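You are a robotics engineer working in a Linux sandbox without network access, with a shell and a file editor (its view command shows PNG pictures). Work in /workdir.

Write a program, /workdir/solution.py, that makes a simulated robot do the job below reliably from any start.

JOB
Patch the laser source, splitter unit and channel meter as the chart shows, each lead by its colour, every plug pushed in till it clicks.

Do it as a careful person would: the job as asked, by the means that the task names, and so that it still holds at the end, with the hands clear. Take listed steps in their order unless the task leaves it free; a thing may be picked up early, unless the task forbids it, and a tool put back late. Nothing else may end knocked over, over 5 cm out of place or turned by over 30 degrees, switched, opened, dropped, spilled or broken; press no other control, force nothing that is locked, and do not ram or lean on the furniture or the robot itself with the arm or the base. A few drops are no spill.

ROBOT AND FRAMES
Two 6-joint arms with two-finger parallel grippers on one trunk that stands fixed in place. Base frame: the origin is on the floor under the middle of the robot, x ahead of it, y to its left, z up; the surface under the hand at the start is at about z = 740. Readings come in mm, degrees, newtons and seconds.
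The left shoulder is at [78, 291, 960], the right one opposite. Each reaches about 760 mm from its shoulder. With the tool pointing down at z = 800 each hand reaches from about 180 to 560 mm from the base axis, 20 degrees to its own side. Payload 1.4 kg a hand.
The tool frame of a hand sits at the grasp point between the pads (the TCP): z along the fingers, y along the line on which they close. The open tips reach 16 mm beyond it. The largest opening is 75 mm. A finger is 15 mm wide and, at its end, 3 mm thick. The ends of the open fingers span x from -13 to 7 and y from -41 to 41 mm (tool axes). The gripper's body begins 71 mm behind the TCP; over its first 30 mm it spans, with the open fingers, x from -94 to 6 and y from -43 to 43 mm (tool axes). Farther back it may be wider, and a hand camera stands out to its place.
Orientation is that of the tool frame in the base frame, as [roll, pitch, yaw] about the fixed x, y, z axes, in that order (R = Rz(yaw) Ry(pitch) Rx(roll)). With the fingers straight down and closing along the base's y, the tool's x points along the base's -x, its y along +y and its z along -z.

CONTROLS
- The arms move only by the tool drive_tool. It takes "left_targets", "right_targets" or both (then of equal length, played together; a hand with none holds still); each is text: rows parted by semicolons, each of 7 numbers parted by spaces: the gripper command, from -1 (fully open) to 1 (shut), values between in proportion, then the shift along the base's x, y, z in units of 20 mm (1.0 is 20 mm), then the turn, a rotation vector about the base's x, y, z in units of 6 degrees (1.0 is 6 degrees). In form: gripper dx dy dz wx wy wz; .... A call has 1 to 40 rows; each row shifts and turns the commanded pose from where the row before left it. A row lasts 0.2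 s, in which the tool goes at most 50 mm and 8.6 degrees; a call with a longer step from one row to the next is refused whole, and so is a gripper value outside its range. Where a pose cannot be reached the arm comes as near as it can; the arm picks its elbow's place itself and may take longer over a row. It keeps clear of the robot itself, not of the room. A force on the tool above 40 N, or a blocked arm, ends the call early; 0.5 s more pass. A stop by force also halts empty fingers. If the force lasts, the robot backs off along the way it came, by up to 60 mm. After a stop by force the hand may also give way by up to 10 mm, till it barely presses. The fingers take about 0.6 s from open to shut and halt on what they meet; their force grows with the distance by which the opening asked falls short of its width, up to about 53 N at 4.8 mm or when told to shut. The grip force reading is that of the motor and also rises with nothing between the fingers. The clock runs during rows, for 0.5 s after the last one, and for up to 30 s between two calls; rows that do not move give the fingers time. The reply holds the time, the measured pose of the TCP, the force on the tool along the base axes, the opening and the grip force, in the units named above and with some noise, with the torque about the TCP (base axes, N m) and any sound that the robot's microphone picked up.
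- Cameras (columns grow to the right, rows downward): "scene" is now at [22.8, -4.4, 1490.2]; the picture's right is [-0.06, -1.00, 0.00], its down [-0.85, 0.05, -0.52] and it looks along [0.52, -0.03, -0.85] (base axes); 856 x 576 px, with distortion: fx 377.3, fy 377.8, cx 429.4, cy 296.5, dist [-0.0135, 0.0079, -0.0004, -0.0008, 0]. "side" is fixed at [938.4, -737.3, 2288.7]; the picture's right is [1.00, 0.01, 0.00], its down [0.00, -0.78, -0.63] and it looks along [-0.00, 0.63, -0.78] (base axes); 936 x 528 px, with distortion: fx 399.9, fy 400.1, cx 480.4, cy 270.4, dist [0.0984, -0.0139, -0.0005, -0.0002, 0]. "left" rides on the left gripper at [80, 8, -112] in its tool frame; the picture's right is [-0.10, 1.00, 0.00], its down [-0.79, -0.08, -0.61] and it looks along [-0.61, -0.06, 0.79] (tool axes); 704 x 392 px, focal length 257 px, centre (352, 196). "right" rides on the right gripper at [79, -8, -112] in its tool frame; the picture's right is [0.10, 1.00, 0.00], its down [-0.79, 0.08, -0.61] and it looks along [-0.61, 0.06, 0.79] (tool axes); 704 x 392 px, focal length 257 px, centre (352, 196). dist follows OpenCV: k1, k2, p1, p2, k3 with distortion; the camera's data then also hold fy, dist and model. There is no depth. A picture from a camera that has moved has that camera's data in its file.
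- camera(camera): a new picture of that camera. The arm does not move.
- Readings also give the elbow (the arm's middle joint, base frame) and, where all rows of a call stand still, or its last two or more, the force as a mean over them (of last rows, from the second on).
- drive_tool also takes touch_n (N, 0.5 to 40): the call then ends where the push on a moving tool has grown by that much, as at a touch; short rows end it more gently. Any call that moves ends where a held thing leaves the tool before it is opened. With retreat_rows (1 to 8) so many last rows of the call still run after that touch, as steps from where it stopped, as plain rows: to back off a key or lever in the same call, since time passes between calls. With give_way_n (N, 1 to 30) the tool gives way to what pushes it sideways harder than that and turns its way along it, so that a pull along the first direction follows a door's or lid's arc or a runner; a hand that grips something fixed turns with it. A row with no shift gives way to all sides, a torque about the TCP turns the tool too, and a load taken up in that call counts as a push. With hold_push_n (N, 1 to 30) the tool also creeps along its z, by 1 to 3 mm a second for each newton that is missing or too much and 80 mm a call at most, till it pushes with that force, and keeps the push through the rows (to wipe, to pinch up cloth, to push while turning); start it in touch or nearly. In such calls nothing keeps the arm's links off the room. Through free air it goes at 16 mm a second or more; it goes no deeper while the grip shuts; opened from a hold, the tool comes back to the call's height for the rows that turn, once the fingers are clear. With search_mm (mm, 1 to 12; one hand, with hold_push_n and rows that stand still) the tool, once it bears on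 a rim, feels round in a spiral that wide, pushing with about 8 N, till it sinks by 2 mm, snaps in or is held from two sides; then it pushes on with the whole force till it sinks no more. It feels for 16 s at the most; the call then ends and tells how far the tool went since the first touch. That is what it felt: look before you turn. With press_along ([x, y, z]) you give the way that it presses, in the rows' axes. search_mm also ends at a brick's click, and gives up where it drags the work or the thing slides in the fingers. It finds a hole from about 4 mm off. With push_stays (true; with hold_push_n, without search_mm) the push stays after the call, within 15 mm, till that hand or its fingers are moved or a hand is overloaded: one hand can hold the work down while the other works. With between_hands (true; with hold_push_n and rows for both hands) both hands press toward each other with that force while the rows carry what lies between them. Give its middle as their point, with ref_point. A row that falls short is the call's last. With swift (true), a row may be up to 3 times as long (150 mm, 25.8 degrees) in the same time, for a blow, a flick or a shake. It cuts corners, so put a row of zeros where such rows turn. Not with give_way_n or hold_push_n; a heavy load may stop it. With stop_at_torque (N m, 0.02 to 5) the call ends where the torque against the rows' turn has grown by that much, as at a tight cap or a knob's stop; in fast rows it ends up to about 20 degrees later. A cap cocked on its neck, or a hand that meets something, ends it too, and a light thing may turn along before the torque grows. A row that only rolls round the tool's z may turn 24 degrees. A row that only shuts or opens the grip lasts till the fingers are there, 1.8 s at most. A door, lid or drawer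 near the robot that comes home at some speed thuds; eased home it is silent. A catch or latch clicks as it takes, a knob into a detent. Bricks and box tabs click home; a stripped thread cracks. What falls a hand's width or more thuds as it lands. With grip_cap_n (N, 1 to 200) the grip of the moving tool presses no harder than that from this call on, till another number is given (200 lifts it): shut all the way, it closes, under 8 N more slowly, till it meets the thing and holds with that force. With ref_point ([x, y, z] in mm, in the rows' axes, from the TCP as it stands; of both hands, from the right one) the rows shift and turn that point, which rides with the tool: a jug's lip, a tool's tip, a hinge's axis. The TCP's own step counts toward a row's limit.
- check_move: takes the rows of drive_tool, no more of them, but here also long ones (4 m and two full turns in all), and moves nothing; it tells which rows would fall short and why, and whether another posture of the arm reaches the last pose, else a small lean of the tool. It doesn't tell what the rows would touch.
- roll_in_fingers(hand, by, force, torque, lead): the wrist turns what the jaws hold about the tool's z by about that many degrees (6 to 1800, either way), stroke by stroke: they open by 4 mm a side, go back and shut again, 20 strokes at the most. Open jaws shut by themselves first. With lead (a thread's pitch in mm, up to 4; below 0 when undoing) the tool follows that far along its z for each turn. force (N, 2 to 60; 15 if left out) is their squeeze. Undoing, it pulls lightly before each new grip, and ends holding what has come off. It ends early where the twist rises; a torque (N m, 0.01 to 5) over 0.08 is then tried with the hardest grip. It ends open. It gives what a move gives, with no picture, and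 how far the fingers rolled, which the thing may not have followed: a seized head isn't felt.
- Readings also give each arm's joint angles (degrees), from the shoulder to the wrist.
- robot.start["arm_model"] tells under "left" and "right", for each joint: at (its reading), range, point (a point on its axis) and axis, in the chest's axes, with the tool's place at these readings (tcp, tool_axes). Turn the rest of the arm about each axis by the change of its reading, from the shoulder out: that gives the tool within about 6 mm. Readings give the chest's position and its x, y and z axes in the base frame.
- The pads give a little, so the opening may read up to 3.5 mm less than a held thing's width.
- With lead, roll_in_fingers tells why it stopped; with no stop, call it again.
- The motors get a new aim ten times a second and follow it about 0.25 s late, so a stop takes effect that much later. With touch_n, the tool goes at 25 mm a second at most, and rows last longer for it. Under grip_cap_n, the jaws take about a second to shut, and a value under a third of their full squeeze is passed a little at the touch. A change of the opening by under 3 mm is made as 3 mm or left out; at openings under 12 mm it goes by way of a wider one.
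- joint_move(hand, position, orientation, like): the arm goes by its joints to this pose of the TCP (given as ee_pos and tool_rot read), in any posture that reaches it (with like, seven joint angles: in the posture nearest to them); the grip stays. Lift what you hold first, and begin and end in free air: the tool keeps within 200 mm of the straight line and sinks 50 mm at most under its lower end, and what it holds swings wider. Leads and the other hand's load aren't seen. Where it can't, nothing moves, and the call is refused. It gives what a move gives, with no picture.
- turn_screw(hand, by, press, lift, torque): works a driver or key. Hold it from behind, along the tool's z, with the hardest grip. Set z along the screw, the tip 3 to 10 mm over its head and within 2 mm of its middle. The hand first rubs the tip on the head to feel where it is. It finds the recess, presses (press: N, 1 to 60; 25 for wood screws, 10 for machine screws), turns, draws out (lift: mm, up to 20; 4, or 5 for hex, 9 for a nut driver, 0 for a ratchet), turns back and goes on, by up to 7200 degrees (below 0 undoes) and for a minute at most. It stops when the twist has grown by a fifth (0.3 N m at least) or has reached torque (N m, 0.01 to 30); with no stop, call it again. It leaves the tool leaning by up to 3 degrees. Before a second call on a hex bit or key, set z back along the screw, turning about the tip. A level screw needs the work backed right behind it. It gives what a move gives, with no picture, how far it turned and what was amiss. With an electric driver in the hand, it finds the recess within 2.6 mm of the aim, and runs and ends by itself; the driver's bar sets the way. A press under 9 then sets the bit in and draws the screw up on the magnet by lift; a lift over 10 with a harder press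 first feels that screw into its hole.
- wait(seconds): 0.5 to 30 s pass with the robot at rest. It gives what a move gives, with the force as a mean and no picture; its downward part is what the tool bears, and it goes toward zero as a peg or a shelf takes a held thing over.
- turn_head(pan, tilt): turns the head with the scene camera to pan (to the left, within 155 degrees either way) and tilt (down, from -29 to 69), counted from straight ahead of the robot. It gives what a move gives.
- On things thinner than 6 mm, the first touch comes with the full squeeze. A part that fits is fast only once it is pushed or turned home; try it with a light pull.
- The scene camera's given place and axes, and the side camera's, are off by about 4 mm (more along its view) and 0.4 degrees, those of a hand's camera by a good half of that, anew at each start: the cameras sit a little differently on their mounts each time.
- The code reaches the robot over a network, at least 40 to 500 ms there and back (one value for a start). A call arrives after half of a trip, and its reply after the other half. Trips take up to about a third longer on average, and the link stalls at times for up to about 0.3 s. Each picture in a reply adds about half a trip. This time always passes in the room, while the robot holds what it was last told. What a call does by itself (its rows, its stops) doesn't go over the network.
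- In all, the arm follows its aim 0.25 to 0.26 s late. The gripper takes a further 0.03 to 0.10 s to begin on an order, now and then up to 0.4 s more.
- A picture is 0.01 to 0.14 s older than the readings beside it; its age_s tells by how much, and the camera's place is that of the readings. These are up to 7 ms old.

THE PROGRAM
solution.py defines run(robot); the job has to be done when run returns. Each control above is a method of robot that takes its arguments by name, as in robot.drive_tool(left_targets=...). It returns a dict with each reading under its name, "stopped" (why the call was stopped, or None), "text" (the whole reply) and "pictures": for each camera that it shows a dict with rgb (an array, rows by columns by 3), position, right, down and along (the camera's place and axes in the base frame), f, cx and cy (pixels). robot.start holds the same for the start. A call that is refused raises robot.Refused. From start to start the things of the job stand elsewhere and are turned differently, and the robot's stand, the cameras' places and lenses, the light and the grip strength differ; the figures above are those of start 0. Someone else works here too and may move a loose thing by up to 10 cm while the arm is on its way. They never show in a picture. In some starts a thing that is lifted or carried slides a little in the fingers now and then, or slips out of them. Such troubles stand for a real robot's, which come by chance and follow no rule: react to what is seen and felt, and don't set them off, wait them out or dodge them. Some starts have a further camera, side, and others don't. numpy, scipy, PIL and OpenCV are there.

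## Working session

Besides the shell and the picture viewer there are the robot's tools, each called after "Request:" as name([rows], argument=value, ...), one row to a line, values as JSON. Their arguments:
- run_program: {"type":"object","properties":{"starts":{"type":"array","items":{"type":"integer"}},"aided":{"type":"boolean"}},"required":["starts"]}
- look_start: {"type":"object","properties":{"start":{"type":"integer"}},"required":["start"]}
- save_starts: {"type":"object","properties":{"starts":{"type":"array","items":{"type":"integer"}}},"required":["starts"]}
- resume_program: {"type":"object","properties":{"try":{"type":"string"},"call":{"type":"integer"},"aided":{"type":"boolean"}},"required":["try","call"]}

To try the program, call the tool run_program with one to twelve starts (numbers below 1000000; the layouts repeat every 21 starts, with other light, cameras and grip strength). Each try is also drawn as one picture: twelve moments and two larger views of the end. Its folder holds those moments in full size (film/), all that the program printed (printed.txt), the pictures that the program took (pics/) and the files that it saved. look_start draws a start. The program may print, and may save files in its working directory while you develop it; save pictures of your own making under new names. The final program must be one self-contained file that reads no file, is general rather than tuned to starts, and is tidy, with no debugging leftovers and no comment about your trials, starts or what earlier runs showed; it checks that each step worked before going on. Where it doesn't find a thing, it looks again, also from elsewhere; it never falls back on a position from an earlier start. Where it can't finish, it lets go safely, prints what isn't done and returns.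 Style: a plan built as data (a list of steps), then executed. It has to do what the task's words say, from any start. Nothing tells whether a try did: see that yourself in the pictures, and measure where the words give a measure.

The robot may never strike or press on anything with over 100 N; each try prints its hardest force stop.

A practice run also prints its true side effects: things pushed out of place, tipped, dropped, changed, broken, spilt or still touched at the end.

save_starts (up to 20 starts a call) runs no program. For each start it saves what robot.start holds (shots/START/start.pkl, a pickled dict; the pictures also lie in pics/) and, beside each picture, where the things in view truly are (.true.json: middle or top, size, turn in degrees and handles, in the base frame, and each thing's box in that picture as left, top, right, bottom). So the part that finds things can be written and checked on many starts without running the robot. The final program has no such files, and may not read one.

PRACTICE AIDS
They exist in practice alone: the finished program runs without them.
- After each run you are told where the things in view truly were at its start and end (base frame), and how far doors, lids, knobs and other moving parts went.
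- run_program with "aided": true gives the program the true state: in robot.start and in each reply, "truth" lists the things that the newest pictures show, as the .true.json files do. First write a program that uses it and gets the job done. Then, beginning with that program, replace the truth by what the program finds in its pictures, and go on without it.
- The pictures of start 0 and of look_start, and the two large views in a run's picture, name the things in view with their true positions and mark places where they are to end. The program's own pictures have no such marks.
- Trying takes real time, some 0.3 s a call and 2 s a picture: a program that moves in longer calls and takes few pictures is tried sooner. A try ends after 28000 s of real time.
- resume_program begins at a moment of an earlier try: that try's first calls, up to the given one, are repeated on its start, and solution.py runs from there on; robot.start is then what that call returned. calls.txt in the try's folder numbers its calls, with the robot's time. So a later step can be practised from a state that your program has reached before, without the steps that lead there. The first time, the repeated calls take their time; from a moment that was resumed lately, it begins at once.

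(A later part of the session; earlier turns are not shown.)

```bash
cd /workdir && cat src/e_grip.py src/f_work.py
```

```text
# ---------------------------------------------------------------- ways to take a plug

# The hand's tilt along the plug, its turn off the plug's heading (the pads turn the plug as they shut),
# its lean to the side, and the place along the plug.
Grip = namedtuple("Grip", "tilt skew lean along")
FRONT, BODY, BOOT = -9.0, -22.5, -41.0
PAD = np.array([-2.0, 0.0, 8.0])
PLUGGING_GRIPS = [Grip(tilt, skew, 0, BODY) for tilt, skew in product((35, 30, 40, 25), (0, -12, 12, -24, 24))]
MOVING_GRIPS = ([Grip(tilt, skew, 0, along) for tilt, skew, along
                 in product((20, 5), (0, -20, 20, 180, 160, -160), (BODY, -14, BOOT))]
                + [Grip(3, skew, lean, along) for skew, lean, along
                   in product((0, 180), (-10, 10, -17, 17), (BODY, -14, BOOT))]
                + [Grip(3, skew, lean, BOOT) for skew, lean in product((0, 180), (-24, 24, -31, 31))])
# A plug on its narrow side is taken by its front, which leaves room for the other hand behind.
GIVING_GRIPS = [Grip(3, skew, 0, FRONT) for skew in (0, -12, 12)]
TRAVEL_Z = 130.0
HOVER_Z = 105.0
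CARRY_Z = 100.0
LEAD_LENGTH = 400.0
LEAD_SPAN = 385.0  # seen from above, with one end in a port
TOW_Z = 150.0
TOW_SPAN = 360.0


def grip_gape(grip):
    return round((15 if grip.along == BOOT else 20) - abs(grip.lean) / 8 + 18 * abs(np.sin(np.radians(grip.skew))))


def grip_frame(plug, grip):
    """The frame on the plug's axis, midway between the pads."""
    middle = place(plug, [grip.along, 0, 0]) * [1, 1, 0] + LYING_Z * EZ
    return pose(middle, turn("z", heading(plug) + grip.skew) @ turn("x", grip.lean))


def fingertip_height(tool, gape):
    return place(tool, np.vstack(finger_parts(gape)[:2]))[:, 2].min()


def grip_pose(plug, grip):
    """The tool's pose with the open fingers on the bench on both sides of the plug."""
    frame, axes = grip_frame(plug, grip), tool_axes(0, grip.tilt)
    tool = frame @ pose(-axes @ PAD * EX, axes)
    tool[:3, 3] -= frame[:3, 2] * fingertip_height(tool, grip_gape(grip)) / frame[2, 2]
    return tool


def hover_pose(hand, plug, grip):
    """A pose over the plug, turned as for this grip, from which the camera looks down on it and under the ports."""
    x, y, _ = place(plug, PLUG_MIDDLE)
    frame = pose((min(x, -35) if UNITS[0][0][1] < y < UNITS[0][1][1] else x, y, 0), turn("z", heading(plug) + grip.skew))
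    for height, tilt in product((HOVER_Z, HOVER_Z - 10), (8, 20, grip.tilt)):
        tool = frame @ pose((-1.5 * (tilt - 8), 0, height), tool_axes(0, tilt))
        if hand.solve(tool) is not None:
            return tool
    return None


def raised(tool, height):
    """A pose on the way down to this one: the way runs along the pads, and straight down at its end."""
    return pose(min(height, 5) * EZ + max(height - 5, 0) * up_the_pads(tool)) @ tool


def held_pose(plug, tool, grip):
    """Where the plug will lie in the tool frame once the pads have turned it."""
    lying = np.linalg.inv(tool) @ plug
    ahead = tool[:3, :3].T @ turn("z", heading(plug)) @ EX * [1, 0, 1]
    ahead, side = ahead / np.linalg.norm(ahead), np.sign(lying[1, 1]) * EY
    middle = place(lying, [grip.along, 0, 0]) * [1, 0, 1]
    return pose(middle, np.transpose([ahead, side, np.cross(ahead, side)])) @ pose(-grip.along * EX)


def plain_hold(tilt):
    """The plug in the tool frame after a square grip at this tilt."""
    plug, grip = pose(LYING_Z * EZ), Grip(tilt, 0, 0, BODY)
    return held_pose(plug, grip_pose(plug, grip), grip)


def port_hold(tilt, along=BODY):
    """The plug in the tool frame after a grip off the bench, with the pads' middle on its axis."""
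    axes = tool_axes(0, tilt)
    return np.linalg.inv(pose(along * EX - axes @ PAD, axes))


def at_port(port, held, x, height=0.0):
    """The tool's pose with the held plug in line with a port and its nose at x."""
    return pose(port_point(port) + [x, 0, height]) @ np.linalg.inv(held)


def reaches_port(hand, port, held):
    """Whether the hand can bring the held plug to the port, with some bend left in the elbow to push."""
    return all(hand.solve(at_port(port, held, *spot)) is not None for spot in ((16, 0), (-14, 0), (-14, 45)))


def reaches_down(hand, tool):
    return all(hand.solve(raised(tool, height)) is not None for height in (-8, 55))


def has_room(bench, tool, gape, margin):
    """Whether the hand gets down to this pose clear of the units and the plugs in them."""
    for height in (0, 5, 17, 30, 43, 55):
        points = place(raised(tool, height), hand_points(gape))
        near = (points[:, 0] > -52 - margin) & (points[:, 2] < TOP_Z + margin)
        if inside(points[near], bench.boxes(), margin).any():
            return False
    return True


def wall_bound(bench, plug, margin):
    """Whether the plug lies so near the units that no upright hand has room to take it."""
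    grips = [Grip(tilt, skew, 0, BODY) for tilt, skew in ((30, 0), (5, 0), (35, -24), (35, 24))]
    return not any(has_room(bench, grip_pose(plug, grip), grip_gape(grip), margin) for grip in grips)


def dragged(plug, end, span=LEAD_SPAN):
    """Where a loose plug comes to lie when its lead's other end is carried to this point."""
    boot = place(plug, BOOT_END)
    way = (boot - end) * [1, 1, 0]
    excess = np.linalg.norm(way) - span
    if excess <= 0:
        return plug
    swing = wrapped(np.degrees(np.arctan2(way[1], way[0])) - heading(plug)) * (1 - np.exp(-excess / 50))
    return pose(boot - way * excess / np.linalg.norm(way), turn("z", heading(plug) + swing)) @ pose(-BOOT_END)


def likeness(grip, failed):
    """What it costs a grip to be like one that has failed."""
    return 4.5 * max(1 - abs(grip.along - failed.along) / 15, 0) + 2 * (grip.skew == failed.skew) + (grip == failed)


def grip_cost(bench, colour, plug, grip, margin):
    """How awkward a grip is, mostly for other leads under the fingers; endless if the hand has no room."""
    gape = grip_gape(grip)
    if not has_room(bench, grip_pose(plug, grip), gape, margin):
        return np.inf
    # A lead that hangs above the plug shows, and so is mapped, farther ahead than it is.
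    under = corners(np.arange(-11, 26), np.arange(-gape / 2 - 4, gape / 2 + 4.1), (0,))
    foreign = bench.foreign_at(colour, place(grip_frame(plug, grip), under)) @ np.where(under[:, 0] < 12, 1, 0.3)
    skew = abs(np.sin(np.radians(grip.skew)))
    unusual = abs(grip.lean) / 10 + abs(grip.tilt - 34) / 15 + (grip.along != BODY) + (grip.along == BOOT)
    return foreign / 10 + 5 * skew + unusual


# ---------------------------------------------------------------- taking, laying down and plugging in

RIM_X = -1.6
SEATED_X = 8.75
HELD_SPREADS = (0.2, 0.5, 3, 1, 8, 1)
HELD_SEEMING = pose(0.55 * EZ, turn("y", -2))  # the ribs on a held plug's rear make it show this far off
OFFERED_SPREADS = (2, 2, 1.5, 1, 1.5, 4)
IN_PORT_SPREADS = (6, 0.7, 0.7, 1, 1.5, 1.5)
LOOSE_GAPE = 22.0
TAKING_TILT = 30
FLAT_WIDTHS = (9.6, 10.8)  # as the opening reads across a plug's wide way


def find_near(bench, hand, colour, plug):
    """Look down, and give the pose of the plug that was seen here, or None if it has been moved away."""
    view = hand.look()
    others = [other for other in bench.loose(colour) if apart(other, plug) > 30]
    found = [seen for seen in bench.update(view)[colour] if all(apart(seen, other) > 25 for other in others)]
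    found.sort(key=lambda seen: apart(seen, plug))
    if found and apart(found[0], plug) < 30:
        return found[0]
    fitted, share = fit_plug(view, colour, plug, LYING_SPREADS, (10, 6, 3, 2))
    LOG('  find_near', [round(apart(f, plug)) for f in found], share, apart(fitted, plug))
    bench.forget(colour, plug)
    if share > 0.45 or found:
        plug = fitted if share > 0.45 else found[0]
        bench.forget(colour, plug)
        bench.sighted[colour].insert(0, plug)
        return plug
    return None


def straddle(hand, colour, plug, grip):
    """Set the open fingers on the bench on both sides of the plug.

    Give the plug's pose, the tool's, and how high the fingers stand: one of them may be on a lead.
    """
    hand.gape = grip_gape(grip)
    hand.go(raised(grip_pose(plug, grip), 55))
    hand.go(raised(grip_pose(plug, grip), 28), speed=20.0)
    plug, share = fit_lying(hand.look(), colour, plug, (2.5, 5, 1, 3, 3, 8), (14, 8, 3, 2))
    LOG('  low', share, plug[:3, 3])
    if share < 0.4:
        raise Trouble(f"the {colour} plug is not under the fingers")
    for _ in range(3):
        for height in (13, 5) if grip.lean else (13,):
            hand.settle(raised(grip_pose(plug, grip), height), 1.2)
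        hand.touch_down(height)
        view = hand.look()
        plug, share = fit_lying(view, colour, plug, (1.3, 4, 0.8, 2, 2, 6), (8, 4, 2, 2))
        miss = grip_frame(plug, grip)[:3, :3].T @ gap(grip_pose(plug, grip), view.tool)[:3]
        LOG('  touch', 'share', share, 'miss', miss, plug[:3, 3], view.placed, TRUTH(colour, plug))
        if share < 0.4 or miss[2] > (3 if grip.along == BOOT else 6):
            break
        if -3.5 < miss[0] < 2.5 and abs(miss[1]) < 4.5:
            return plug, view.tool, miss[2]
        hand.nudge([*(25 * up_the_pads(view.tool)), 0, 0, 0], speed=10.0)
    raise Trouble(f"the fingers do not come down beside the {colour} plug")


def square_up(hand, colour, plug, tool, grip):
    """Let the pads turn a plug that lies askew between them, open again, and give its pose and the tool's."""
    hand.set_gape(SHUT)
    hand.set_gape(grip_gape(grip))
    view = hand.look()
    turned = view.tool @ held_pose(plug, tool, grip)
    plug, share = fit_plug(view, colour, turned, (3, 3, 0.3, 2, 2, 10), (12, 8, 4, 2, 2))
    LOG('  squared', share, gap(turned, plug), TRUTH(colour, plug))
    if share < 0.4:
        raise Trouble(f"the {colour} plug has left the fingers")
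    return plug, view.tool


def shut_on(hand, colour, least, most):
    hand.set_gape(SHUT)
    width = hand.read("opening")
    LOG('  opening', width)
    if not least < width < most:
        raise Trouble(f"the grip on the {colour} plug is {width:.1f} mm wide")
    return width


class Hold:
    """A plug in the fingers: its pose in the tool frame, and the lean for laying it down."""

    def __init__(self, hand, colour, held, lean=0.0):
        self.hand, self.colour, self.pose, self.lean = hand, colour, held, lean
        self.clicks_before = hand.link.clicks

    def clicked(self):
        return self.hand.link.clicks > self.clicks_before

    def resting(self, plug):
        """The tool's pose that lays the plug down here."""
        tool = plug @ pose(rotation=turn("x", self.lean)) @ np.linalg.inv(self.pose)
        return pose(max(-fingertip_height(tool, 6), 0) * EZ) @ tool

    def check(self):
        """Look at the plug, and follow it if it has slid a little."""
        view = self.hand.look()
        plug, share = fit_plug(view, self.colour, view.tool @ self.pose, HELD_SPREADS, (10, 6, 3, 2))
        _, aside, rise, _, pitch, _ = gap(HELD_SEEMING, np.linalg.inv(view.tool @ self.pose) @ plug)
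        LOG('  hold', round(share, 2), np.array([aside, rise, pitch]), self.hand.read("opening"), TRUTH(self.colour, view.tool @ self.pose))
        if self.hand.read("opening") < 2 or share < 0.3 or abs(rise) > 6 or abs(pitch) > 16:
            raise Trouble(f"the {self.colour} plug has slipped in the fingers")
        self.pose = self.pose @ pose((0, 0.6 * aside, rise), turn("y", pitch if abs(pitch) > 7 else 0))

    def slide(self, distance):
        """Move the pose along the camera's line of sight, which a picture tells only roughly; give the shift."""
        sight = (self.pose[:3, 3] - self.hand.calibration.seat()[:3, 3]) @ self.pose[:3, :3]
        shift = sight / sight[0] * distance
        self.pose = self.pose @ pose(shift)
        return shift

    def nose(self, port):
        """Where the nose stands from the port's mouth, by the readings."""
        return (self.hand.tool() @ self.pose)[:3, 3] - port_point(port)

    def nose_seen(self, port):
        """The same by a picture, which holds under load too."""
        view = self.hand.look(loaded=True)
        if not view.placed:
            raise Trouble(f"the marks round port {port} do not show")
        return (view.tool @ self.pose)[:3, 3] - port_point(port)


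def lay_down(hold, plug, height):
    """Carry the plug at this height to its place, and let go of it on the bench."""
    hand, tool = hold.hand, hold.resting(plug)
    hand.go(pose(height * EZ) @ tool, speed=20.0)
    hand.go(pose(12 * EZ) @ tool, speed=15.0)
    hand.settle(pose(12 * EZ) @ tool, 3.0)
    hand.touch_down(12)
    hand.nudge([0, 0, 3, 0, 0, 0])
    LOG('  laid', TRUTH(hold.colour, plug))
    hand.release()


def offer(hold, taker, y):
    """Hold the plug out near this y for the other hand; give the pose that it is to have in that one."""
    giver = hold.hand
    held = port_hold(TAKING_TILT, (np.linalg.inv(hold.pose) @ [*PAD, 1])[0] - 20.5)
    for aside, x, lean in product((0, -40, 40, -80, 80, -130, 130, -180, 180), (-70, -100, -130), (45, 35, 55)):
        giving, taking = (pose((x, y + aside, 105), turn("x", giver.side * angle)) for angle in (-lean, 90 - lean))
        ways = [(hand, plug @ pose(height * EZ) @ np.linalg.inv(seat)) for height in (-10, 80)
                for hand, plug, seat in ((giver, giving, hold.pose), (taker, taking, held))]
        if all(hand.solve(tool) is not None for hand, tool in ways):
            giver.go(giving @ np.linalg.inv(hold.pose), speed=20.0)
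            LOG('  offer', x, y + aside, lean)
            return held
    raise Trouble("the hands find no place to meet")


def offered_aside(view, colour, plug):
    """How far to the side the rear of an offered plug stands, as its lead turns it in the giver's fingers."""
    guesses = [plug @ pose(FRONT * EX, turn("z", yaw)) @ pose(-FRONT * EX) for yaw in range(-24, 25, 8)]
    seen, share = max((fit_plug(view, colour, guess, OFFERED_SPREADS, (8, 5, 3, 2)) for guess in guesses),
                      key=lambda fit: fit[1])
    LOG('  offered', share, gap(np.eye(4), np.linalg.inv(plug) @ seen), place(np.linalg.inv(plug) @ seen, 1.2 * BODY * EX)[1])
    if share < 0.4:
        raise Trouble(f"the offered {colour} plug does not show")
    return place(np.linalg.inv(plug) @ seen, 1.2 * BODY * EX)[1]


def take_over(hold, taker, held):
    """Grip the offered plug behind the giver's fingers and square to them."""
    giver = hold.hand
    quarter = hold.pose @ pose(rotation=turn("x", giver.side * 90))
    plug = giver.look().tool @ quarter

    def tool_at(back, aside, height):
        return plug @ pose((-back, aside, height)) @ np.linalg.inv(held)

    taker.gape = LOOSE_GAPE + 4
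    taker.go(tool_at(8, 0, 80))
    taker.go(tool_at(8, 0, 27), speed=15.0)
    aside = offered_aside(taker.look(), hold.colour, plug)
    for back, height in ((6, 14), (5, 0), (0, 0)):
        taker.settle(tool_at(back, aside, height), 1.2)
        LOG('  taking', plug[:3, :3].T @ gap(tool_at(back, aside, height), taker.tool())[:3], TRUTH(hold.colour, plug))
    shut_on(taker, hold.colour, FLAT_WIDTHS[0], 14)
    plug = np.linalg.inv(taker.look(loaded=True).tool) @ giver.look(loaded=True).tool @ quarter
    LOG('  taken', gap(held, plug))
    return Hold(taker, hold.colour, pose(plug[:3, 3] * [1, 0, 1], held[:3, :3]))


def likeliest_spot(misses):
    """Where the nose most likely goes in, from the middle of the mouth, after it has met the rim at these spots."""
    spots = corners((0,), np.arange(-2, 2.1, 0.25), np.arange(-3, 3.1, 0.25))

    def catches(spot):
        return np.exp(-np.square(spots - spot)[:, 1:].sum(1) ** 2)

    odds = (1 + np.square(spots / (1, 0.6, 1)).sum(1)) ** -2
    for miss in misses:
        odds *= 1 - 0.9 * catches(miss)
    return max(spots, key=lambda spot: odds @ catches(spot))


def approach(hold, port, spot):
    """Creep up to this spot of the port till the nose is just within the mouth, or on its rim."""
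    hand = hold.hand

    def step_to(x):
        hand.nudge(gap(hand.tool(), pose(spot) @ at_port(port, hold.pose, x)) * [1, 0.5, 0.5, 0.5, 0.5, 0.5])

    step_to(-8.5)
    for x in (-6, -4.5, -4, -4):
        step_to(x)
        hand.look()
        if x > -5 and np.abs(hold.nose(port) - spot)[1:].max() < 0.8:
            break
    LOG('   near', spot[1:], hold.nose(port))
    for x in (-2.7, -1.3, 0):
        step_to(x)


def enter(hold, port):
    """Bring the nose into the port's mouth: there it yields to a growing push, which on the rim it does not."""
    hand, misses, drift = hold.hand, np.empty((0, 3)), -0.3 * EZ
    for _ in range(8):
        hand.settle(at_port(port, hold.pose, -12), 1.5)
        hold.check()
        spot = likeliest_spot(misses)
        approach(hold, port, spot - drift)
        base, noses = hand.aim, []
        for force in (3.0, 8.5):
            hand.drive([hand.bent(base, force * EX, port_point(port))], speed=6.0)
            noses.append(hold.nose_seen(port))
        first, second = noses
        LOG('  enter', spot[1:], first, second, TRUTH(hold.colour, pose(port_point(port))))
        hand.drive([base], speed=10.0)
        in_line = np.abs(second - first)[1:].max() < 1.5 and np.abs(second[1:]).max() < 5
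        if in_line and second[0] > max(first[0] + 0.9, -0.5):
            return
        hand.go(at_port(port, hold.pose, -14), speed=5.0)
        drift = np.clip(drift + 0.4 * (first - spot) * [0, 1, 1], -1.5, 1.5)
        misses = np.vstack([misses, first])
        if abs(second[0] - RIM_X) > 1 and (in_line or second[0] < RIM_X):
            misses += hold.slide(np.clip(RIM_X - second[0], -6, 6))
    raise Trouble(f"the {hold.colour} plug does not find the mouth of port {port}")


def press_home(hold, port, forces):
    """Push in ever firmer strokes till the latch clicks, then once more; tell whether it clicked."""
    hand = hold.hand
    base = hand.solve(at_port(port, hold.pose, SEATED_X + 1))
    if base is None:
        return False

    def stroke(force):
        with suppress(Trouble):  # at the top of a firm stroke the arm may count as blocked
            hand.drive([hand.bent(base, force * EX, port_point(port)), base], speed=18.0)
        LOG('  stroke', force, hold.nose(port), int(hold.clicked()), TRUTH(hold.colour, pose(port_point(port))))

    for force in forces:
        stroke(force)
        if hold.clicked():
            stroke(force + 4)
            return True
        nose = hold.nose(port)
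        if np.abs(nose[1:]).max() > (3 if nose[0] < 2 else 5):
            raise Trouble(f"the {hold.colour} plug has slid off the rim of port {port}")
        if hand.read("opening") < 2 or nose[0] > SEATED_X + 6:
            break
    return False


def depth_in_port(view, colour, port):
    """How deep a plug of this colour sits in the port, or None if none shows there."""
    fits = [fit_plug(view, colour, pose(port_point(port) + x * EX), IN_PORT_SPREADS, (4, 3, 2), front=-14)
            for x in (SEATED_X, 3)]
    plug, share = max(fits, key=lambda fit: fit[1])
    LOG('  depth', port, round(share, 2), plug[:3, 3] - port_point(port), view.placed, TRUTH(colour, pose(port_point(port))))
    return plug[0, 3] if share > 0.55 else None


def mouth_shows(view, port):
    point = port_point(port)
    blur = 0.2 + 0.8 * np.linalg.norm(point - view.camera[:3, 3]) / view.focal
    return match_patch(view, point, mouth_template(PATCH_STEP, blur), 3, 0.8) is not None


def take_in_port(hand, colour, port, depth, tilt):
    """Grip a plug that sits in a port."""
    held = port_hold(tilt)
    hand.gape = LOOSE_GAPE
    hand.go(at_port(port, held, depth - 10, 50))
    hand.go(at_port(port, held, depth - 3, 18), speed=15.0)
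    for x, height in ((depth - 2, 0), (depth, 0)):
        hand.look()
        hand.settle(at_port(port, held, x, height), 1.2)
    plug = np.linalg.inv(hand.look().tool) @ pose(port_point(port) + depth * EX)
    LOG('  regrip', gap(held, plug))
    shut_on(hand, colour, 8.5, 11.8)
    held[[0, 2], 3] = plug[[0, 2], 3]
    return Hold(hand, colour, held)
```

```bash
cd /workdir && sed -n 1,260p src/g_job.py
```

```text
# ---------------------------------------------------------------- the job

# Places of the TCP for a look at the bench (y toward the arm's own side), and the hand's yaw that way.
SURVEYS = [[((-90, 220, 170), 0), ((-230, 220, 170), 0)],
           [((-60, 100, 120), 0), ((-160, 60, 120), 0), ((-60, 220, 120), 0), ((-160, 200, 120), 0),
            ((-200, 330, 150), 40), ((-110, 340, 130), 0), ((-100, 120, 120), -50), ((-100, 180, 120), 50)]]
PORT_GROUPS = (("OUT", "IN"), ("1", "2", "3", "4"), ("A", "B", "C", "D"))
STROKES = (12, 17, 22, 27, 32)
FIRM_STROKES = (24, 31, 38)
ROUNDS = 4
Choice = namedtuple("Choice", "cost hand grip")


def same_stance(choice, other):
    return choice.hand is other.hand and abs(wrapped(choice.grip.skew - other.grip.skew)) < 60


def off_path(point, path):
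    """How far a point lies from a line with corners, seen from above."""
    points = np.vstack([np.linspace(start, end, 40) for start, end in zip(path, path[1:])])
    return np.linalg.norm((points - point)[:, :2], axis=1).min()


class Job:
    """The steps of the job, and what they have found out so far."""

    def __init__(self, robot):
        self.link, self.panel = Link(robot), Panel()
        self.bench = Bench(self.panel)
        self.hands = {name: Hand(self.link, name, self.panel) for name in HANDS}
        self.panel_guess = PANEL_GUESS
        self.chart = {}
        self.home = set()
        self.shunned = {port: [] for port in PORTS}
        self.bad_places = {port: [] for port in PORTS}
        self.on_side = set()
        self.busy = self.hold = None

    def other(self, hand):
        return next(other for other in self.hands.values() if other is not hand)

    def use(self, hand):
        """Give this hand the bench to itself."""
        if self.busy is not hand:
            self.other(hand).park()
        self.busy = hand
        return hand

    def hands_for(self, port):
        """Both hands, the one nearer to this port first."""
        return sorted(self.hands.values(), key=lambda hand: abs(hand.calibration.shoulder_place()[1] - PORTS[port]))

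    # Looking

    def calibrate(self, name):
        hand = self.use(self.hands[name])
        calibrate(hand, self.panel_guess)
        self.panel_guess = hand.chain.points[0] - hand.calibration.shoulder_place()
        LOG('cal', name, self.panel_guess, len(hand.calibration.views), list(self.panel.labels))

    def read_chart(self):
        hand = self.busy
        for camera in ((-40, -40, 260), (-20, -100, 230), (-80, 20, 280), (-60, -160, 260)):
            tool = hand.pose_to_see(np.array(camera, float), (340, -50, 150), 105)
            if hand.white is not None and hand.solve(tool) is not None:
                hand.go(tool)
                self.chart = read_chart(hand.look())
                if self.chart:
                    return
        raise Trouble("the chart cannot be read")

    def look_from(self, hand, tool, gape=OPEN):
        self.use(hand).rise(min(TRAVEL_Z, tool[2, 3]))
        hand.gape = gape
        hand.go(tool)

    def survey(self, colours):
        """Look over the bench, from more and more places, till the loose plugs of these colours are known."""
        for places in SURVEYS:
            for hand in sorted(self.hands.values(), key=lambda hand: hand is not self.busy):
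                for (x, y, z), yaw in places:
                    if all(len(self.bench.loose(colour)) == self.bench.count_loose(colour) for colour in colours):
                        return
                    tool = pose((x, hand.side * y - 50, z), tool_axes(hand.side * yaw, 0))
                    if hand.solve(tool) is not None:
                        self.look_from(hand, tool)
                        self.bench.update(hand.look())

    def port_views(self, ports):
        """Well-placed pictures of these ports from above, from one place after another."""
        middle = np.mean([port_point(port) for port in ports], axis=0)
        for hand in self.hands_for(ports[len(ports) // 2]):
            for offset in ((-95, 0, 125), (-125, 25, 115), (-125, -25, 115), (-160, 0, 110)):
                tool = hand.pose_to_see(middle + offset, middle - 20 * EX, 130)
                tool[2, 3] = max(tool[2, 3], HOVER_Z)
                if hand.solve(tool) is not None:
                    self.look_from(hand, tool)
                    view = hand.look()
                    self.bench.update(view)
                    if view.placed:
                        yield view

    def inspect(self, ports):
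        """See what sits in these ports, and give how deep."""
        depths, unclear = {}, list(ports)
        for view in self.port_views(ports):
            for port in list(unclear):
                depth = depth_in_port(view, self.chart[port], port)
                if depth is not None:
                    self.panel.filled[port], depths[port] = self.chart[port], depth
                elif mouth_shows(view, port):
                    self.panel.filled.pop(port, None)
                else:
                    continue
                if depth is None or depth < SEATED_X - 2:
                    self.home.discard(port)
                unclear.remove(port)
            if not unclear:
                break
        return depths

    # Planning

    def choose(self, colour, plug, grips, port=None, shunned=(), stance=None, margin=4):
        """The least awkward way to take this plug; with a port, a way in which it can then go into that."""
        costs = {grip: grip_cost(self.bench, colour, plug, grip, margin) + sum(likeness(grip, bad) for bad in shunned)
                 for grip in grips}
        choices = [Choice(cost + 0.3 * (hand is not self.busy), hand, grip)
                   for grip, cost in costs.items() for hand in self.hands.values() if cost < np.inf]
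        choices = [choice._replace(cost=choice.cost + 2 * (stance is not None and not same_stance(choice, stance)))
                   for choice in choices]
        suits = {}
        for cost, hand, grip in sorted(choices, key=lambda choice: choice.cost):
            plugger, tilt = (self.other(hand), TAKING_TILT) if grip in GIVING_GRIPS else (hand, grip.tilt)
            if (plugger, tilt) not in suits:
                suits[plugger, tilt] = port is None or reaches_port(plugger, port, plain_hold(tilt))
            if (suits[plugger, tilt] and reaches_down(hand, grip_pose(plug, grip))
                    and hover_pose(hand, plug, grip) is not None):
                return Choice(cost, hand, grip)
        return Choice(np.inf, None, None)

    def decide(self, port, plug, stance=None):
        """A grip to plug in or hand over if there is a fair one, else one to move the plug to a better place."""
        colour, shunned = self.chart[port], self.shunned[port]
        direct = self.choose(colour, plug, GIVING_GRIPS if port in self.on_side else PLUGGING_GRIPS, port, shunned, stance)
        direct = direct._replace(cost=direct.cost - 3 * (port in self.on_side))
        if direct.cost < 4.5:
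            return direct
        for margin in (4, 1.5):
            indirect = self.choose(colour, plug, PLUGGING_GRIPS + MOVING_GRIPS, None, shunned, stance, margin)
            if indirect.hand is not None:
                return direct if direct.cost < indirect.cost + 2 else indirect
        return None

    def lookout(self, port, plug):
        """A way to stand over a plug that no hand can take, for a closer look."""
        for skew, hand in product((0, 180), self.hands_for(port)):
            if hover_pose(hand, plug, Grip(20, skew, 0, BODY)) is not None:
                return Choice(np.inf, hand, Grip(20, skew, 0, BODY))
        raise Hopeless(f"no hand reaches the {self.chart[port]} plug")

    def pair_up(self, colour):
        """Each empty port of this colour with the loose plug that suits it better."""
        ports = [port for port in PORTS if self.chart[port] == colour and port not in self.panel.filled]

        def effort(pairs):
            return sum(min(self.choose(colour, plug, PLUGGING_GRIPS, port).cost, 6) + abs(plug[1, 3] - PORTS[port]) / 60
                       for port, plug in pairs)

        plugs = self.bench.loose(colour)
        return min((list(zip(order, plugs)) for order in (ports, ports[::-1])), key=effort)

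    def partner(self, port):
        return next(other for other in PORTS if other != port and self.chart[other] == self.chart[port])

    def pairs(self):
        return {port: plug for colour in HUES for port, plug in self.pair_up(colour)}

    def plan_set_up(self):
        steps = [("calibrate", name) for name, hand in self.hands.items() if hand.white is None]
        return steps if self.chart else steps[:1] + [("read_chart",)] + steps[1:]

    def plan_survey(self):
        return [("survey", HUES)]

    def plan_clearing(self):
        """The steps that bring plugs away from the units' fronts, the nearest to them first."""
        bound = [(port, plug) for port, plug in self.pairs().items() if wall_bound(self.bench, plug, 6)]
        return [("clear", *pair) for pair in sorted(bound, key=lambda pair: -pair[1][0, 3])]

    def plan_patching(self):
        """The steps that are still to do. A plug goes in before those whose leads would come to hang over it."""
        pairs = self.pairs()
        steps = [("press", port) for port in self.panel.filled if port not in self.home]

        def harm(port):
            partner, loop = self.partner(port), port_point(port) - 110 * EX
            end = place(pairs[partner], BOOT_END) if partner in pairs else port_point(partner) - 110 * EX
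            near = [place(plug, PLUG_MIDDLE) for other, plug in pairs.items() if other not in (port, partner)]
            covering = sum(np.clip(1.4 - off_path(middle, [port_point(port), loop, end]) / 30, 0, 1) for middle in near)
            crowding = sum(2 * (middle[0] > -90 and abs(middle[1] - PORTS[port]) < 170) for middle in near)
            trapping = partner in pairs and wall_bound(self.bench, self.left_by(port, pairs[partner]), 6)
            x, y = pairs[port][:2, 3]
            return covering + crowding + 8 * trapping + np.hypot(x, 2 * max(abs(y + 50) - 230, 0)) / 150

        while pairs:
            port = min(pairs, key=harm)
            steps += [("patch", port, pairs.pop(port)), ("press", port)]
            partner = self.partner(port)
            if partner in pairs:
                pairs[partner] = self.left_by(port, pairs[partner])
        return steps + [("inspect", ports) for ports in PORT_GROUPS]

    @staticmethod
    def left_by(port, plug):
        """Where a plug lies once its lead's other end has gone into this port."""
        return dragged(plug, port_point(port) + BOOT_END - 20 * EX)

    def free_spot(self, port, near):
        """A bare place near here for the held plug, from which it can be taken straight to its port."""
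        hold, colour = self.hold, self.hold.colour
        grid = np.array([(x, y, LYING_Z, 0, 0, heading(near) + yaw) for x, y, yaw in product(
            range(-204, -43, 10), range(-460, 350, 14), (0, -20, 20, -45, 45, -75, 75))])
        plugs = poses(grid) @ pose(-PLUG_MIDDLE)
        along = (plugs @ np.array([(x, 0, 0, 1) for x in (-3, -22, -40, -60, -90)]).T)[:, :3].swapaxes(1, 2)
        clutter = (np.maximum([10, 20, 10, 5, 0] - self.bench.clearance_at(colour, along), 0).sum(1)
                   + self.bench.overhang_at(along) @ [0.2, 0.5, 0.3, 0.3, 0.3])
        again = sum(np.maximum(35 - np.linalg.norm(along[:, 1] - place(old, PLUG_MIDDLE), axis=1), 0)
                    for old in self.bad_places[port])
        shift = along[:, 3, :2] - place(near, BOOT_END)[:2]
        anchors = [port_point(name) + BOOT_END for name, other in self.panel.filled.items() if other == colour]
        ends = anchors + [place(plug, BOOT_END) for plug in self.bench.loose(colour)] + [place(near, BOOT_END)]
        stretch = np.maximum(np.linalg.norm(along[:, 3] - ends[0], axis=1) - LEAD_LENGTH + 30 * len(anchors), 0)
        costs = (clutter / 3 + again / 12 + np.linalg.norm(shift, axis=1) / 80 + np.maximum(-shift @ near[:2, 0], 0) / 60
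                 + np.abs(wrapped(grid[:, 5] - heading(near))) / 45 + stretch / (1 if anchors else 20)
                 + np.maximum(grid[:, 0] + 75, 0) / 40)
        pluggers = [hand for hand in self.hands.values() if reaches_port(hand, port, plain_hold(30))]
        needs = [(pluggers, Grip(30, 0, 0, BODY))]
        if port in self.on_side:
            needs.append(([self.other(hand) for hand in pluggers], GIVING_GRIPS[0]))

        def can_take(plug, hands, grip):
            tools = [grip_pose(plug, grip._replace(skew=skew)) for skew in (-9, 9)]
            return (all(has_room(self.bench, tool, 20, 8) for tool in tools)
                    and any(all(reaches_down(hand, tool) for tool in tools) for hand in hands))

        while costs.min() < np.inf:
            best = np.argmin(costs)
            plug, tool = plugs[best], hold.resting(plugs[best])
            if (all(can_take(plug, *need) for need in needs[::-1])
                    and has_room(self.bench, tool, 20, 8) and reaches_down(hold.hand, tool)):
                return plug
            costs[(np.abs(grid - grid[best]) < [11, 30, 1, 1, 1, 1]).all(1)] = np.inf
        raise Trouble(f"there is no free place for the {colour} plug")

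    # Working

    def hover(self, port, near):
```

```bash
cd /workdir && sed -n 260,500p src/g_job.py; cat src/d_bench.py
```

```text
    def hover(self, port, near):
        """Bring a hand over the nearest loose plug of this port's colour; give its pose and the grip for it, if any."""
        colour = self.chart[port]
        for looks_left in range(5, -1, -1):
            self.survey([colour])
            if not self.bench.loose(colour):
                raise Hopeless(f"no loose {colour} plug shows")
            plug = min(self.bench.loose(colour), key=lambda plug: apart(plug, near))
            stance = self.decide(port, plug) or self.lookout(port, plug)
            self.look_from(stance.hand, hover_pose(stance.hand, plug, stance.grip), 45)
            found = find_near(self.bench, stance.hand, colour, plug)
            if found is not None:
                near, choice = found, self.decide(port, found, stance)
                LOG(' fetch', colour, port, near[:3, 3], round(heading(near)), *((choice.hand.name, choice.grip, round(choice.cost, 1)) if choice else ()), TRUTH(colour, near))
                if choice is None:
                    return found, None
                if same_stance(choice, stance) and apart(found, plug) < 40:
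                    return found, choice.grip
                if looks_left < 4:
                    self.look_from(choice.hand, hover_pose(choice.hand, found, choice.grip), 45)
                    return found, choice.grip
        raise Trouble(f"the {colour} plug is not where it was seen")

    def pick_up(self, port, plug, grip):
        """Take the plug, and tell whether it sits squarely in the fingers."""
        hand, colour = self.busy, self.chart[port]
        self.shunned[port].append(grip)
        plug, tool, height = straddle(hand, colour, plug, grip)
        square = grip in PLUGGING_GRIPS + GIVING_GRIPS and height < 3.5
        if square and abs(grip.skew) > 15:
            plug, tool = square_up(hand, colour, plug, tool, grip)
        width = shut_on(hand, colour, *((2.5, 8) if grip.along == BOOT else (7.5, 11.8 + abs(grip.lean) / 8)))
        self.shunned[port].clear()
        if grip.along != BOOT and not grip.lean:
            known, on_side = port in self.on_side, width < FLAT_WIDTHS[0]
            self.on_side = self.on_side - {port} | ({port} if on_side else set())
            if on_side != known and grip in PLUGGING_GRIPS + GIVING_GRIPS:
                raise Trouble(f"the {colour} plug lies on its {'narrow' if on_side else 'broad'} side")
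        self.hold = Hold(hand, colour, held_pose(plug, tool, grip), grip.lean * np.sign(np.cos(np.radians(grip.skew))))
        self.bench.forget(colour, plug)
        self.bad_places[port].append(plug)
        ahead = place(plug, corners(np.arange(grip.along + 8, 1), np.arange(-8, 9), (0,)))
        if np.sum(self.bench.foreign_at(colour, ahead)) > 15 and not grip.lean:
            LOG('  draw back')
            hand.nudge([*(plug[:2, 0] * grip.along), 6, 0, 0, 0], speed=8.0)
        return square and width < FLAT_WIDTHS[1] and (width < FLAT_WIDTHS[0]) == (grip in GIVING_GRIPS)

    def tow(self, port, trapped):
        """Draw a plug that no hand can take away from the units, by its lead's other end; give its new place."""
        colour, partner = self.chart[port], self.partner(port)
        others = [plug for plug in self.bench.loose(colour) if apart(plug, trapped) > 30]
        other, grip = self.hover(partner, others[0]) if others else (None, None)
        if grip is None:
            raise Hopeless(f"no hand can take the {colour} plug where it lies")
        self.pick_up(partner, other, grip)
        self.bad_places[partner].clear()
        hand, boot = self.busy, place(trapped, BOOT_END) * [1, 1, 0]
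        start = place(other, BOOT_END)
        side = np.sign(start[1] - boot[1])
        first = np.degrees(np.arctan2(boot[0] - start[0], abs(start[1] - boot[1])))
        for last, swing in product((50, 44, 38, 32, 26, 20), (0.4, 0.7, 1)):
            arc = [(angle, TOW_SPAN - 15) for angle in np.linspace(first, last, 4)]
            arc.append((last, TOW_SPAN + max(boot[0] + 38, 25) / np.sin(np.radians(last))))
            ends = [boot + turn("z", side * (90 + angle)) @ [span, 0, height]
                    for (angle, span), height in zip(arc, (70, 120, TOW_Z, TOW_Z, TOW_Z))]
            yaws = heading(other) - (heading(other) + grip.skew) * swing * np.array([0.4, 0.7, 1, 1, 1])
            tools = [pose(end, turn("z", yaw)) @ np.linalg.inv(self.hold.pose @ pose(BOOT_END))
                     for end, yaw in zip(ends, yaws)]
            if all(hand.solve(tool) is not None for tool in tools):
                hand.rise(60, speed=12.0)
                hand.go(*tools, speed=18.0)
                towed = dragged(trapped, ends[-1], TOW_SPAN)
                LOG('  tow', last, ends[-1], trapped[:3, 3], '->', towed[:3, 3], heading(towed))
                self.bench.sighted[colour] = [towed]
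                hand.go(tools[-2], tools[1], speed=25.0)
                self.put_down(partner, pose(place(towed, BOOT_END) - place(trapped, BOOT_END)) @ other)
                return towed
        raise Trouble(f"the {hand.name} hand has no room to tow the {colour} lead")

    def put_down(self, port, near=None):
        """Lay the held plug at a better place, and give that."""
        hand = self.busy
        here = hand.tool() @ self.hold.pose
        spot = self.free_spot(port, here if near is None else near)
        close = apart(spot, here) < 90
        LOG('  move to', spot[:3, 3], heading(spot), self.hold.lean)
        hand.rise(35 if close else CARRY_Z, speed=12.0)
        lay_down(self.hold, spot, max(hand.tool()[2, 3] - self.hold.resting(spot)[2, 3], 25) if close else 55)
        self.bench.sighted[self.hold.colour].insert(0, spot)
        self.hold = None
        hand.rise(70, speed=15.0)
        return spot

    def hand_over(self, port):
        """Pass the held plug to the other hand, whose pads meet it on its other two faces."""
        giver, taker = self.busy, self.other(self.busy)
        giver.rise(CARRY_Z, speed=15.0)
        held = offer(self.hold, taker, (PORTS[port] + PORTS[self.partner(port)]) / 2)
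        try:
            self.hold, self.busy = take_over(self.hold, taker, held), taker
        finally:
            self.other(self.busy).back_off()
            self.other(self.busy).park()
        shut_on(taker, self.hold.colour, *FLAT_WIDTHS)

    def plug_in(self, port):
        hand, hold = self.busy, self.hold
        hand.rise(50, speed=12.0)
        hold.check()
        hand.rise(CARRY_Z)
        way = [at_port(port, hold.pose, *spot) for spot in ((-70, 50), (-14, 45))]
        hand.go(*[tool for tool in way if hand.solve(tool) is not None], speed=25.0)
        hand.go(at_port(port, hold.pose, -14), speed=15.0)
        enter(hold, port)
        self.push_home(port, STROKES)

    def push_home(self, port, forces):
        if press_home(self.hold, port, forces):
            self.home.add(port)
        self.panel.filled[port] = self.hold.colour
        LOG('  pressed', port, port in self.home, self.hold.nose(port), TRUTH(self.hold.colour, pose(port_point(port))))
        self.let_go()

    def let_go(self):
        self.hold = None
        self.busy.release()
        self.busy.rise(HOVER_Z, speed=12.0)

    def recover(self, port, trouble):
        """Free the hand after a step that did not work, laying down what it holds; give that place."""
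        print(f"port {port}: {trouble}")
        LOG('TROUBLE', port, trouble)
        hand = self.busy
        if self.hold and hand.read("opening") > 2:
            try:
                if self.hold.nose(port)[0] > -20 and abs(self.hold.nose(port)[2]) < 20:
                    hand.nudge([-25, 0, 0, 0, 0, 0], speed=8.0)
                    hand.rise(CARRY_Z)
                return self.put_down(port)
            except Trouble as second:
                print(f"port {port}: {second}")
                LOG('TROUBLE2', port, second)
        self.let_go()
        return None

    def clear(self, port, near):
        """Move the plug that lay near here away from the units."""
        self.patch(port, near, only_clear=True)

    def patch(self, port, near, only_clear=False):
        """Put a plug of the chart's colour, the one that lay near here, into this port."""
        for _ in range(8):
            if port in self.panel.filled:
                return
            try:
                near, grip = self.hover(port, near)
                if only_clear and not wall_bound(self.bench, near, 6):
                    return
                if grip is None:
                    near = self.tow(port, near)
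                    continue
                ready = self.pick_up(port, near, grip) and not only_clear
                if ready and grip in GIVING_GRIPS:
                    self.hand_over(port)
                if ready and reaches_port(self.busy, port, self.hold.pose):
                    self.plug_in(port)
                else:
                    near = self.put_down(port)
            except Hopeless:
                raise
            except Trouble as trouble:
                spot = self.recover(port, trouble)
                near = near if spot is None else spot

    def press(self, port):
        """Take a plug that is in its port but not home by a flatter grip, which can push harder."""
        if port in self.home or port not in self.panel.filled:
            return
        ways = [(hand, tilt) for tilt in (50, 42, 35) for hand in self.hands_for(port)
                if reaches_port(hand, port, port_hold(tilt))]
        depth = self.inspect([port]).get(port, 5)
        for hand, tilt in ways[:2]:
            if port in self.home or port not in self.panel.filled:
                return
            self.use(hand).rise(HOVER_Z)
            self.hold = take_in_port(hand, self.chart[port], port, depth, tilt)
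            self.push_home(port, FIRM_STROKES)
            if port not in self.home:
                depth = self.inspect([port]).get(port, 5)
                if depth > SEATED_X - 1.2:
                    self.home.add(port)

    def park(self):
        self.busy.rise(TRAVEL_Z)
        self.busy.gape = OPEN
        self.busy.park()

    def execute(self, plan):
        for name, *arguments in plan:
            try:
                getattr(self, name)(*arguments)
            except Trouble as trouble:
                print(f"{name}: {trouble}")
                LOG('TROUBLE3', name, trouble)
                with suppress(Trouble):
                    self.let_go()

    def work(self):
        for _ in range(ROUNDS):
            self.execute(self.plan_set_up())
            if not self.plan_set_up():
                for make_plan in (self.plan_survey, self.plan_clearing, self.plan_survey, self.plan_patching):
                    plan = make_plan()
                    LOG('plan', ' '.join(f'{step[1]}({step[2][0, 3]:.0f},{step[2][1, 3]:.0f})' for step in plan if len(step) > 2))
                    self.execute(plan)
            if len(self.home) == len(PORTS):
                break
        self.execute([("park",)])

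    def report(self):
        empty = [port for port in PORTS if port not in self.panel.filled]
        loose = [port for port in self.panel.filled if port not in self.home]
        for ports, state in ((empty, "no plug is in"), (loose, "the plug is not home in")):
            if ports:
                print(f"Not done: {state} {', '.join(ports)}.")
        if not empty and not loose:
            print("All ten plugs are home.")


def run(robot):
    job = Job(robot)
    job.work()
    job.report()


# ---------------------------------------------------------------- learning an arm's errors

# Places of the TCP (y toward the arm's own side, from the middle of its stretch), yaw and tilt.
CALIBRATION_POSES = [((-130, 70, 140), 0, 38), ((-90, 140, 110), 0, 35), ((-70, 60, 75), 0, 35),
                     ((-90, 0, 110), 0, 35), ((-150, 60, 110), -40, 25), ((-150, 10, 110), 40, 25),
                     ((-200, 50, 130), 0, 20)]


def find_panel(hand, guess):
    """Look along the bench until the row of ports shows, and take a first fix from it."""
    for x, y, z in ((-160, 60, 170), (-160, 180, 170), (-160, -60, 170), (-120, 120, 150), (-200, 0, 200)):
        hand.calibration = Calibration(hand.chain, hand.mount, guess)
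        tool = pose((x, hand.side * y - 0.5 * guess[1], z), tool_axes(0, 38))
        if hand.solve(tool) is None:
            continue
        hand.go(tool)
        view = hand.look()
        sightings = find_port_row(view)
        if sightings:
            kept = fit_camera(view, sightings, *hand.calibration.expect(view.joints))
            if len(kept) >= 14:
                hand.calibration.learn(view, kept, rounds=4)
                return
    raise Trouble(f"the {hand.name} camera does not find the row of ports")


def learn_fingertips(hand, views):
    """Tie the camera's seat to the open fingers, whose tips show in all its pictures."""
    lights = [view.rgb.max(2) for view in views]
    lights += [np.max(lights, axis=0)] * 3
    view = views[0].without_pixels()
    view.camera = hand.calibration.seat()
    sightings = []
    for point in (FINGERTIP, FINGERTIP * [1, -1, 1]):
        pixels = [pixel for pixel in (fingertip_pixel(view, light, point) for light in lights) if pixel is not None]
        if not pixels:
            raise Trouble(f"the {hand.name} camera does not show the fingertips")
        sightings += point_sightings(point, np.median(pixels, axis=0), 0.7)
    hand.calibration.finger_sightings = (view, np.array(sightings))
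    hand.calibration.refit(2)


def calibrate(hand, guess):
    """Learn an arm's errors, its camera's colour cast and the look of the labels."""
    find_panel(hand, guess)
    middle = np.clip(hand.calibration.shoulder_place()[1] - hand.side * 270, -220, 100)
    views = []
    for (x, y, z), yaw, tilt in CALIBRATION_POSES:
        tool = pose((x, middle + hand.side * y, z), tool_axes(hand.side * yaw, tilt))
        if hand.solve(tool) is not None:
            hand.go(tool)
            views.append(hand.look())
            hand.calibration.refit(1)
    views = [view for view in views if view.placed]
    if len(views) < 4:
        raise Trouble(f"the {hand.name} camera shows the ports from too few places")
    learn_fingertips(hand, views)
    for view in views:
        view.camera, covariance = hand.calibration.expect(view.joints)
        if hand.panel.locate(view, covariance) is not None:
            hand.panel.collect_labels(view)
    hand.panel.settle_labels()
    bench = np.vstack([view.rgb[10:60, 200:500].reshape(-1, 3) for view in views])
    hand.white = np.median(bench, axis=0)


# ---------------------------------------------------------------- the chart

def read_chart(view):
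    """The colour of each port, from the ten lines that leave the chart's row of ports."""
    face, pixels = view.flatten(view.rgb, (340, -50, 140), -EY, -turn("y", 25) @ EZ, (640, 220), 1.0)
    face = cv2.blur(face, (1, 5))
    paper = cv2.medianBlur(np.clip(face, 1, 255).astype(np.uint8), 15).astype(np.float32) + 1
    stripes = tints(100 * face / paper, np.ones(3))
    strongest = np.max(list(stripes.values()), axis=0) * view.holds(pixels)
    peaks = (strongest > 6) & (strongest == cv2.dilate(strongest, np.ones((1, 15))))
    names = np.array(list(stripes))[np.argmax(list(stripes.values()), axis=0)]
    readings = Counter()
    for row_names, row_peaks in zip(names, peaks):
        columns = np.nonzero(row_peaks)[0]
        for first in range(len(columns) - len(PORTS) + 1):
            lines = columns[first:first + len(PORTS)]
            gaps = np.diff(lines) / np.median(np.diff(lines))
            spaced = np.all(gaps[[0, 5]] > 1.4) and np.all(np.abs(np.delete(gaps, [0, 5]) - 1) < 0.25)
            if spaced and set(Counter(row_names[lines]).values()) == {2}:
                readings[tuple(map(str, row_names[lines]))] += 1
    for colours, votes in readings.most_common(1):
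        if votes >= 4 and votes > 0.7 * sum(readings.values()):
            return dict(zip(PORTS, colours))
    return None


# ---------------------------------------------------------------- the bench

class Bench:
    """What lies on the bench, as last seen: the loose plugs, and a map of the leads' colours."""
    CORNER = np.array([-400.0, -700.0])
    SHAPE = (520, 1400)
    UNSEEN, BARE = -1, 0
    NUMBERS = {colour: number for number, colour in enumerate(HUES, 1)}

    def __init__(self, panel):
        self.panel = panel
        self.sighted = {colour: [] for colour in HUES}
        self.map = np.full(self.SHAPE, self.UNSEEN, np.int8)
        cells = np.moveaxis(np.indices(self.SHAPE), 0, -1) + self.CORNER
        self.points = np.dstack([cells, np.full(self.SHAPE, 2.0)])

    def boxes(self):
        """What stands up from the bench: the units, their ports and the plugs in them."""
        return UNITS + [port_point(name) + [(-52, -6, -8), (0, 6, 5)] for name in self.panel.filled]

    def overhang_at(self, points):
        """How deep these points lie under the leads that come down from the ports."""
        aside = np.abs(points[..., 1:2] - [PORTS[name] for name in self.panel.filled]).min(-1, initial=100)
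        return np.clip(np.minimum(26 - aside, points[..., 0] + 140), 0, 15)

    def update(self, view):
        """Take in the leads and the loose plugs that this view shows, and give those plugs."""
        pixels = view.project(self.points).astype(np.float32)
        marks = np.zeros(view.grey.shape, np.int16)
        for colour, number in self.NUMBERS.items():
            marks[coloured(view, colour)] = number
        marks[view.hidden] = self.UNSEEN
        seen = cv2.remap(marks, pixels[..., 0], pixels[..., 1], cv2.INTER_NEAREST, borderValue=self.UNSEEN)
        near = np.linalg.norm(self.points - view.camera[:3, 3], axis=-1) < min(480, 2.2 * view.camera[2, 3])
        fresh = near & (seen != self.UNSEEN)
        self.map[fresh] = seen[fresh]
        found = {colour: lying_plugs(view, colour, self.boxes()) for colour in HUES}
        for colour, plugs in found.items():
            self.sighted[colour] = plugs + [old for old in self.sighted[colour] if not self.gone(colour, old)
                                            and all(apart(old, plug) > 30 for plug in plugs)]
        return found

    def gone(self, colour, plug):
        marks = self.marks_at(place(plug, corners(np.arange(-40, 1), np.arange(-14, 15), (0,))))
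        return np.mean(marks == self.UNSEEN) < 0.2 and np.mean(marks == self.NUMBERS[colour]) < 0.05

    def count_loose(self, colour):
        return 2 - list(self.panel.filled.values()).count(colour)

    def loose(self, colour):
        return self.sighted[colour][:self.count_loose(colour)]

    def forget(self, colour, plug):
        self.sighted[colour] = [other for other in self.sighted[colour] if apart(other, plug) > 30]

    def cells(self, points):
        cells = np.clip(np.round(points[..., :2] - self.CORNER).astype(int), 0, np.array(self.SHAPE) - 1)
        return cells[..., 0], cells[..., 1]

    def marks_at(self, points):
        return self.map[self.cells(points)]

    def foreign_at(self, colour, points):
        marks = self.marks_at(points)
        return (marks > self.BARE) & (marks != self.NUMBERS[colour])

    def clearance_at(self, colour, points):
        """How far these points lie from other leads, from this one's other plug and from what has not been seen."""
        free = (self.map == self.BARE) | (self.map == self.NUMBERS[colour])
        for plug in self.loose(colour):
            free[self.cells(place(plug, corners(np.arange(-70, 1), (-5, 5), (0,))))] = False
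        return cv2.distanceTransform(free.astype(np.uint8), cv2.DIST_L2, 5)[self.cells(points)]
```

```bash
cd /workdir && cat build.sh final.sh devrun.py ed.py t_tow.py; ls runs | tail -30
```

```text
# sh build.sh            -> practice solution.py ; sh build.sh STATE [code] -> resume wrapper
cd /workdir; cat src/*.py > core.py
python3 - "$@" <<'P'
import sys
a=''.join(','+repr(x) for x in sys.argv[1:])
open('solution.py','w').write(f"import sys; sys.path.insert(0,'/workdir')\nimport devrun\ndef run(robot): devrun.run(robot{a})\n")
P
# self-contained solution.py without the practice hooks
cd /workdir; cat src/*.py | grep -v "^ *LOG(" > solution.py; grep -n "LOG\|TRUTH\|SAVE" solution.py; python3 -c "import ast;ast.parse(open('solution.py').read())"
"""practice wrapper: logs, saved states, resume (resume.txt: state file [python statements])"""
import sys,os,zlib,pickle,shutil; sys.path.insert(0,'/workdir')
import core,devlog
from core import *
core.LOG=LOG=devlog.LOG; core.TRUTH=TRUTH=devlog.TRUTH; core.SAVE=devlog.SAVE
devlog.hook(vars(core))
def save(job):
    link=job.link; keep=(link.robot,link.readings,job.bench.points,job.panel.label_patches)
    link.robot=None; link.readings={k:v for k,v in keep[1].items() if k!='pictures'}; job.bench.points=None; job.panel.label_patches={}
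    open(f"st_{devlog.N['calls']}.pkl",'wb').write(zlib.compress(pickle.dumps((job,dict(devlog.N)))))
    link.robot,link.readings,job.bench.points,job.panel.label_patches=keep
def load(name,robot=None):
    job,N=pickle.loads(zlib.decompress(open(name,'rb').read())); job.bench.points=Bench(None).points
    job.link.robot=robot
    if robot: job.link.readings.update(robot.start); devlog.N.update(N,pics=0)
    devlog.G['job']=job
    return job
for _n in ('hover','press','put_down','plug_in'):
    def _w(f):
        def g(self,*a,**k):
            if self.link.robot and not (f.__name__=='press' and a[0] in self.home): save(self)
            return f(self,*a,**k)
        return g
    setattr(Job,_n,_w(getattr(Job,_n)))
def run(robot,state=None,code='job.work()'):
    shutil.copy('/workdir/core.py','core_used.py')
    try:
        if state is None: return core.run(robot)
        job=load('/workdir/runs/'+state,robot); exec(code,dict(globals(),job=job))
    finally: devlog.SAVE(devlog.G['job'])
_load=load
def load(name,robot=None):
    job=_load(name,robot)
    for k,v in dict(bad_places={p:[] for p in PORTS},on_side=set()).items():
        if not hasattr(job,k): setattr(job,k,v)
    return job
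def sub(f,a,b):
    f='/workdir/src/'+f+'.py'; s=open(f).read(); assert s.count(a)==1,(f,a,s.count(a)); open(f,'w').write(s.replace(a,b))
def cut(f,a,z,b):
    "replace from a up to (not including) z"
    f='/workdir/src/'+f+'.py'; s=open(f).read(); assert s.count(a)==1,(f,a,s.count(a)); i=s.index(a); j=s.index(z,i+len(a)) if z else len(s); open(f,'w').write(s[:i]+b+s[j:])
import devrun,sys
from off import *
job=devrun.load('runs/045_start11/st_47.pkl'); devrun.core.LOG=lambda *a:None
h=job.hands['right']; print(h.calibration.shoulder_place(),job.panel_guess)
for yaw,tilt in ((-88,20),(-88,5),(-60,20),(-30,20),(0,20),(-130,5)):
    print(yaw,tilt)
    for x in range(40,-330,-40):
        print('%5d'%x,' '.join(''.join('#' if h.solve(pose((x,y,z),tool_axes(yaw,tilt))) is not None else '.' for y in range(0,-500,-50)) for z in (30,90,150)))
029_start0
030_start0
030_start4
031_start0
031_start10
032_start10
032_start7
033_start7
034_start7
035_start7
036_start7
037_start7
038_start7
039_start7
040_start7
041_start7
042_start7
043_start7
044_start10
044_start13
044_start5
044_start8
045_start11
045_start12
045_start2
045_start20
045_start3
045_start7
046_start7
047_start7
```

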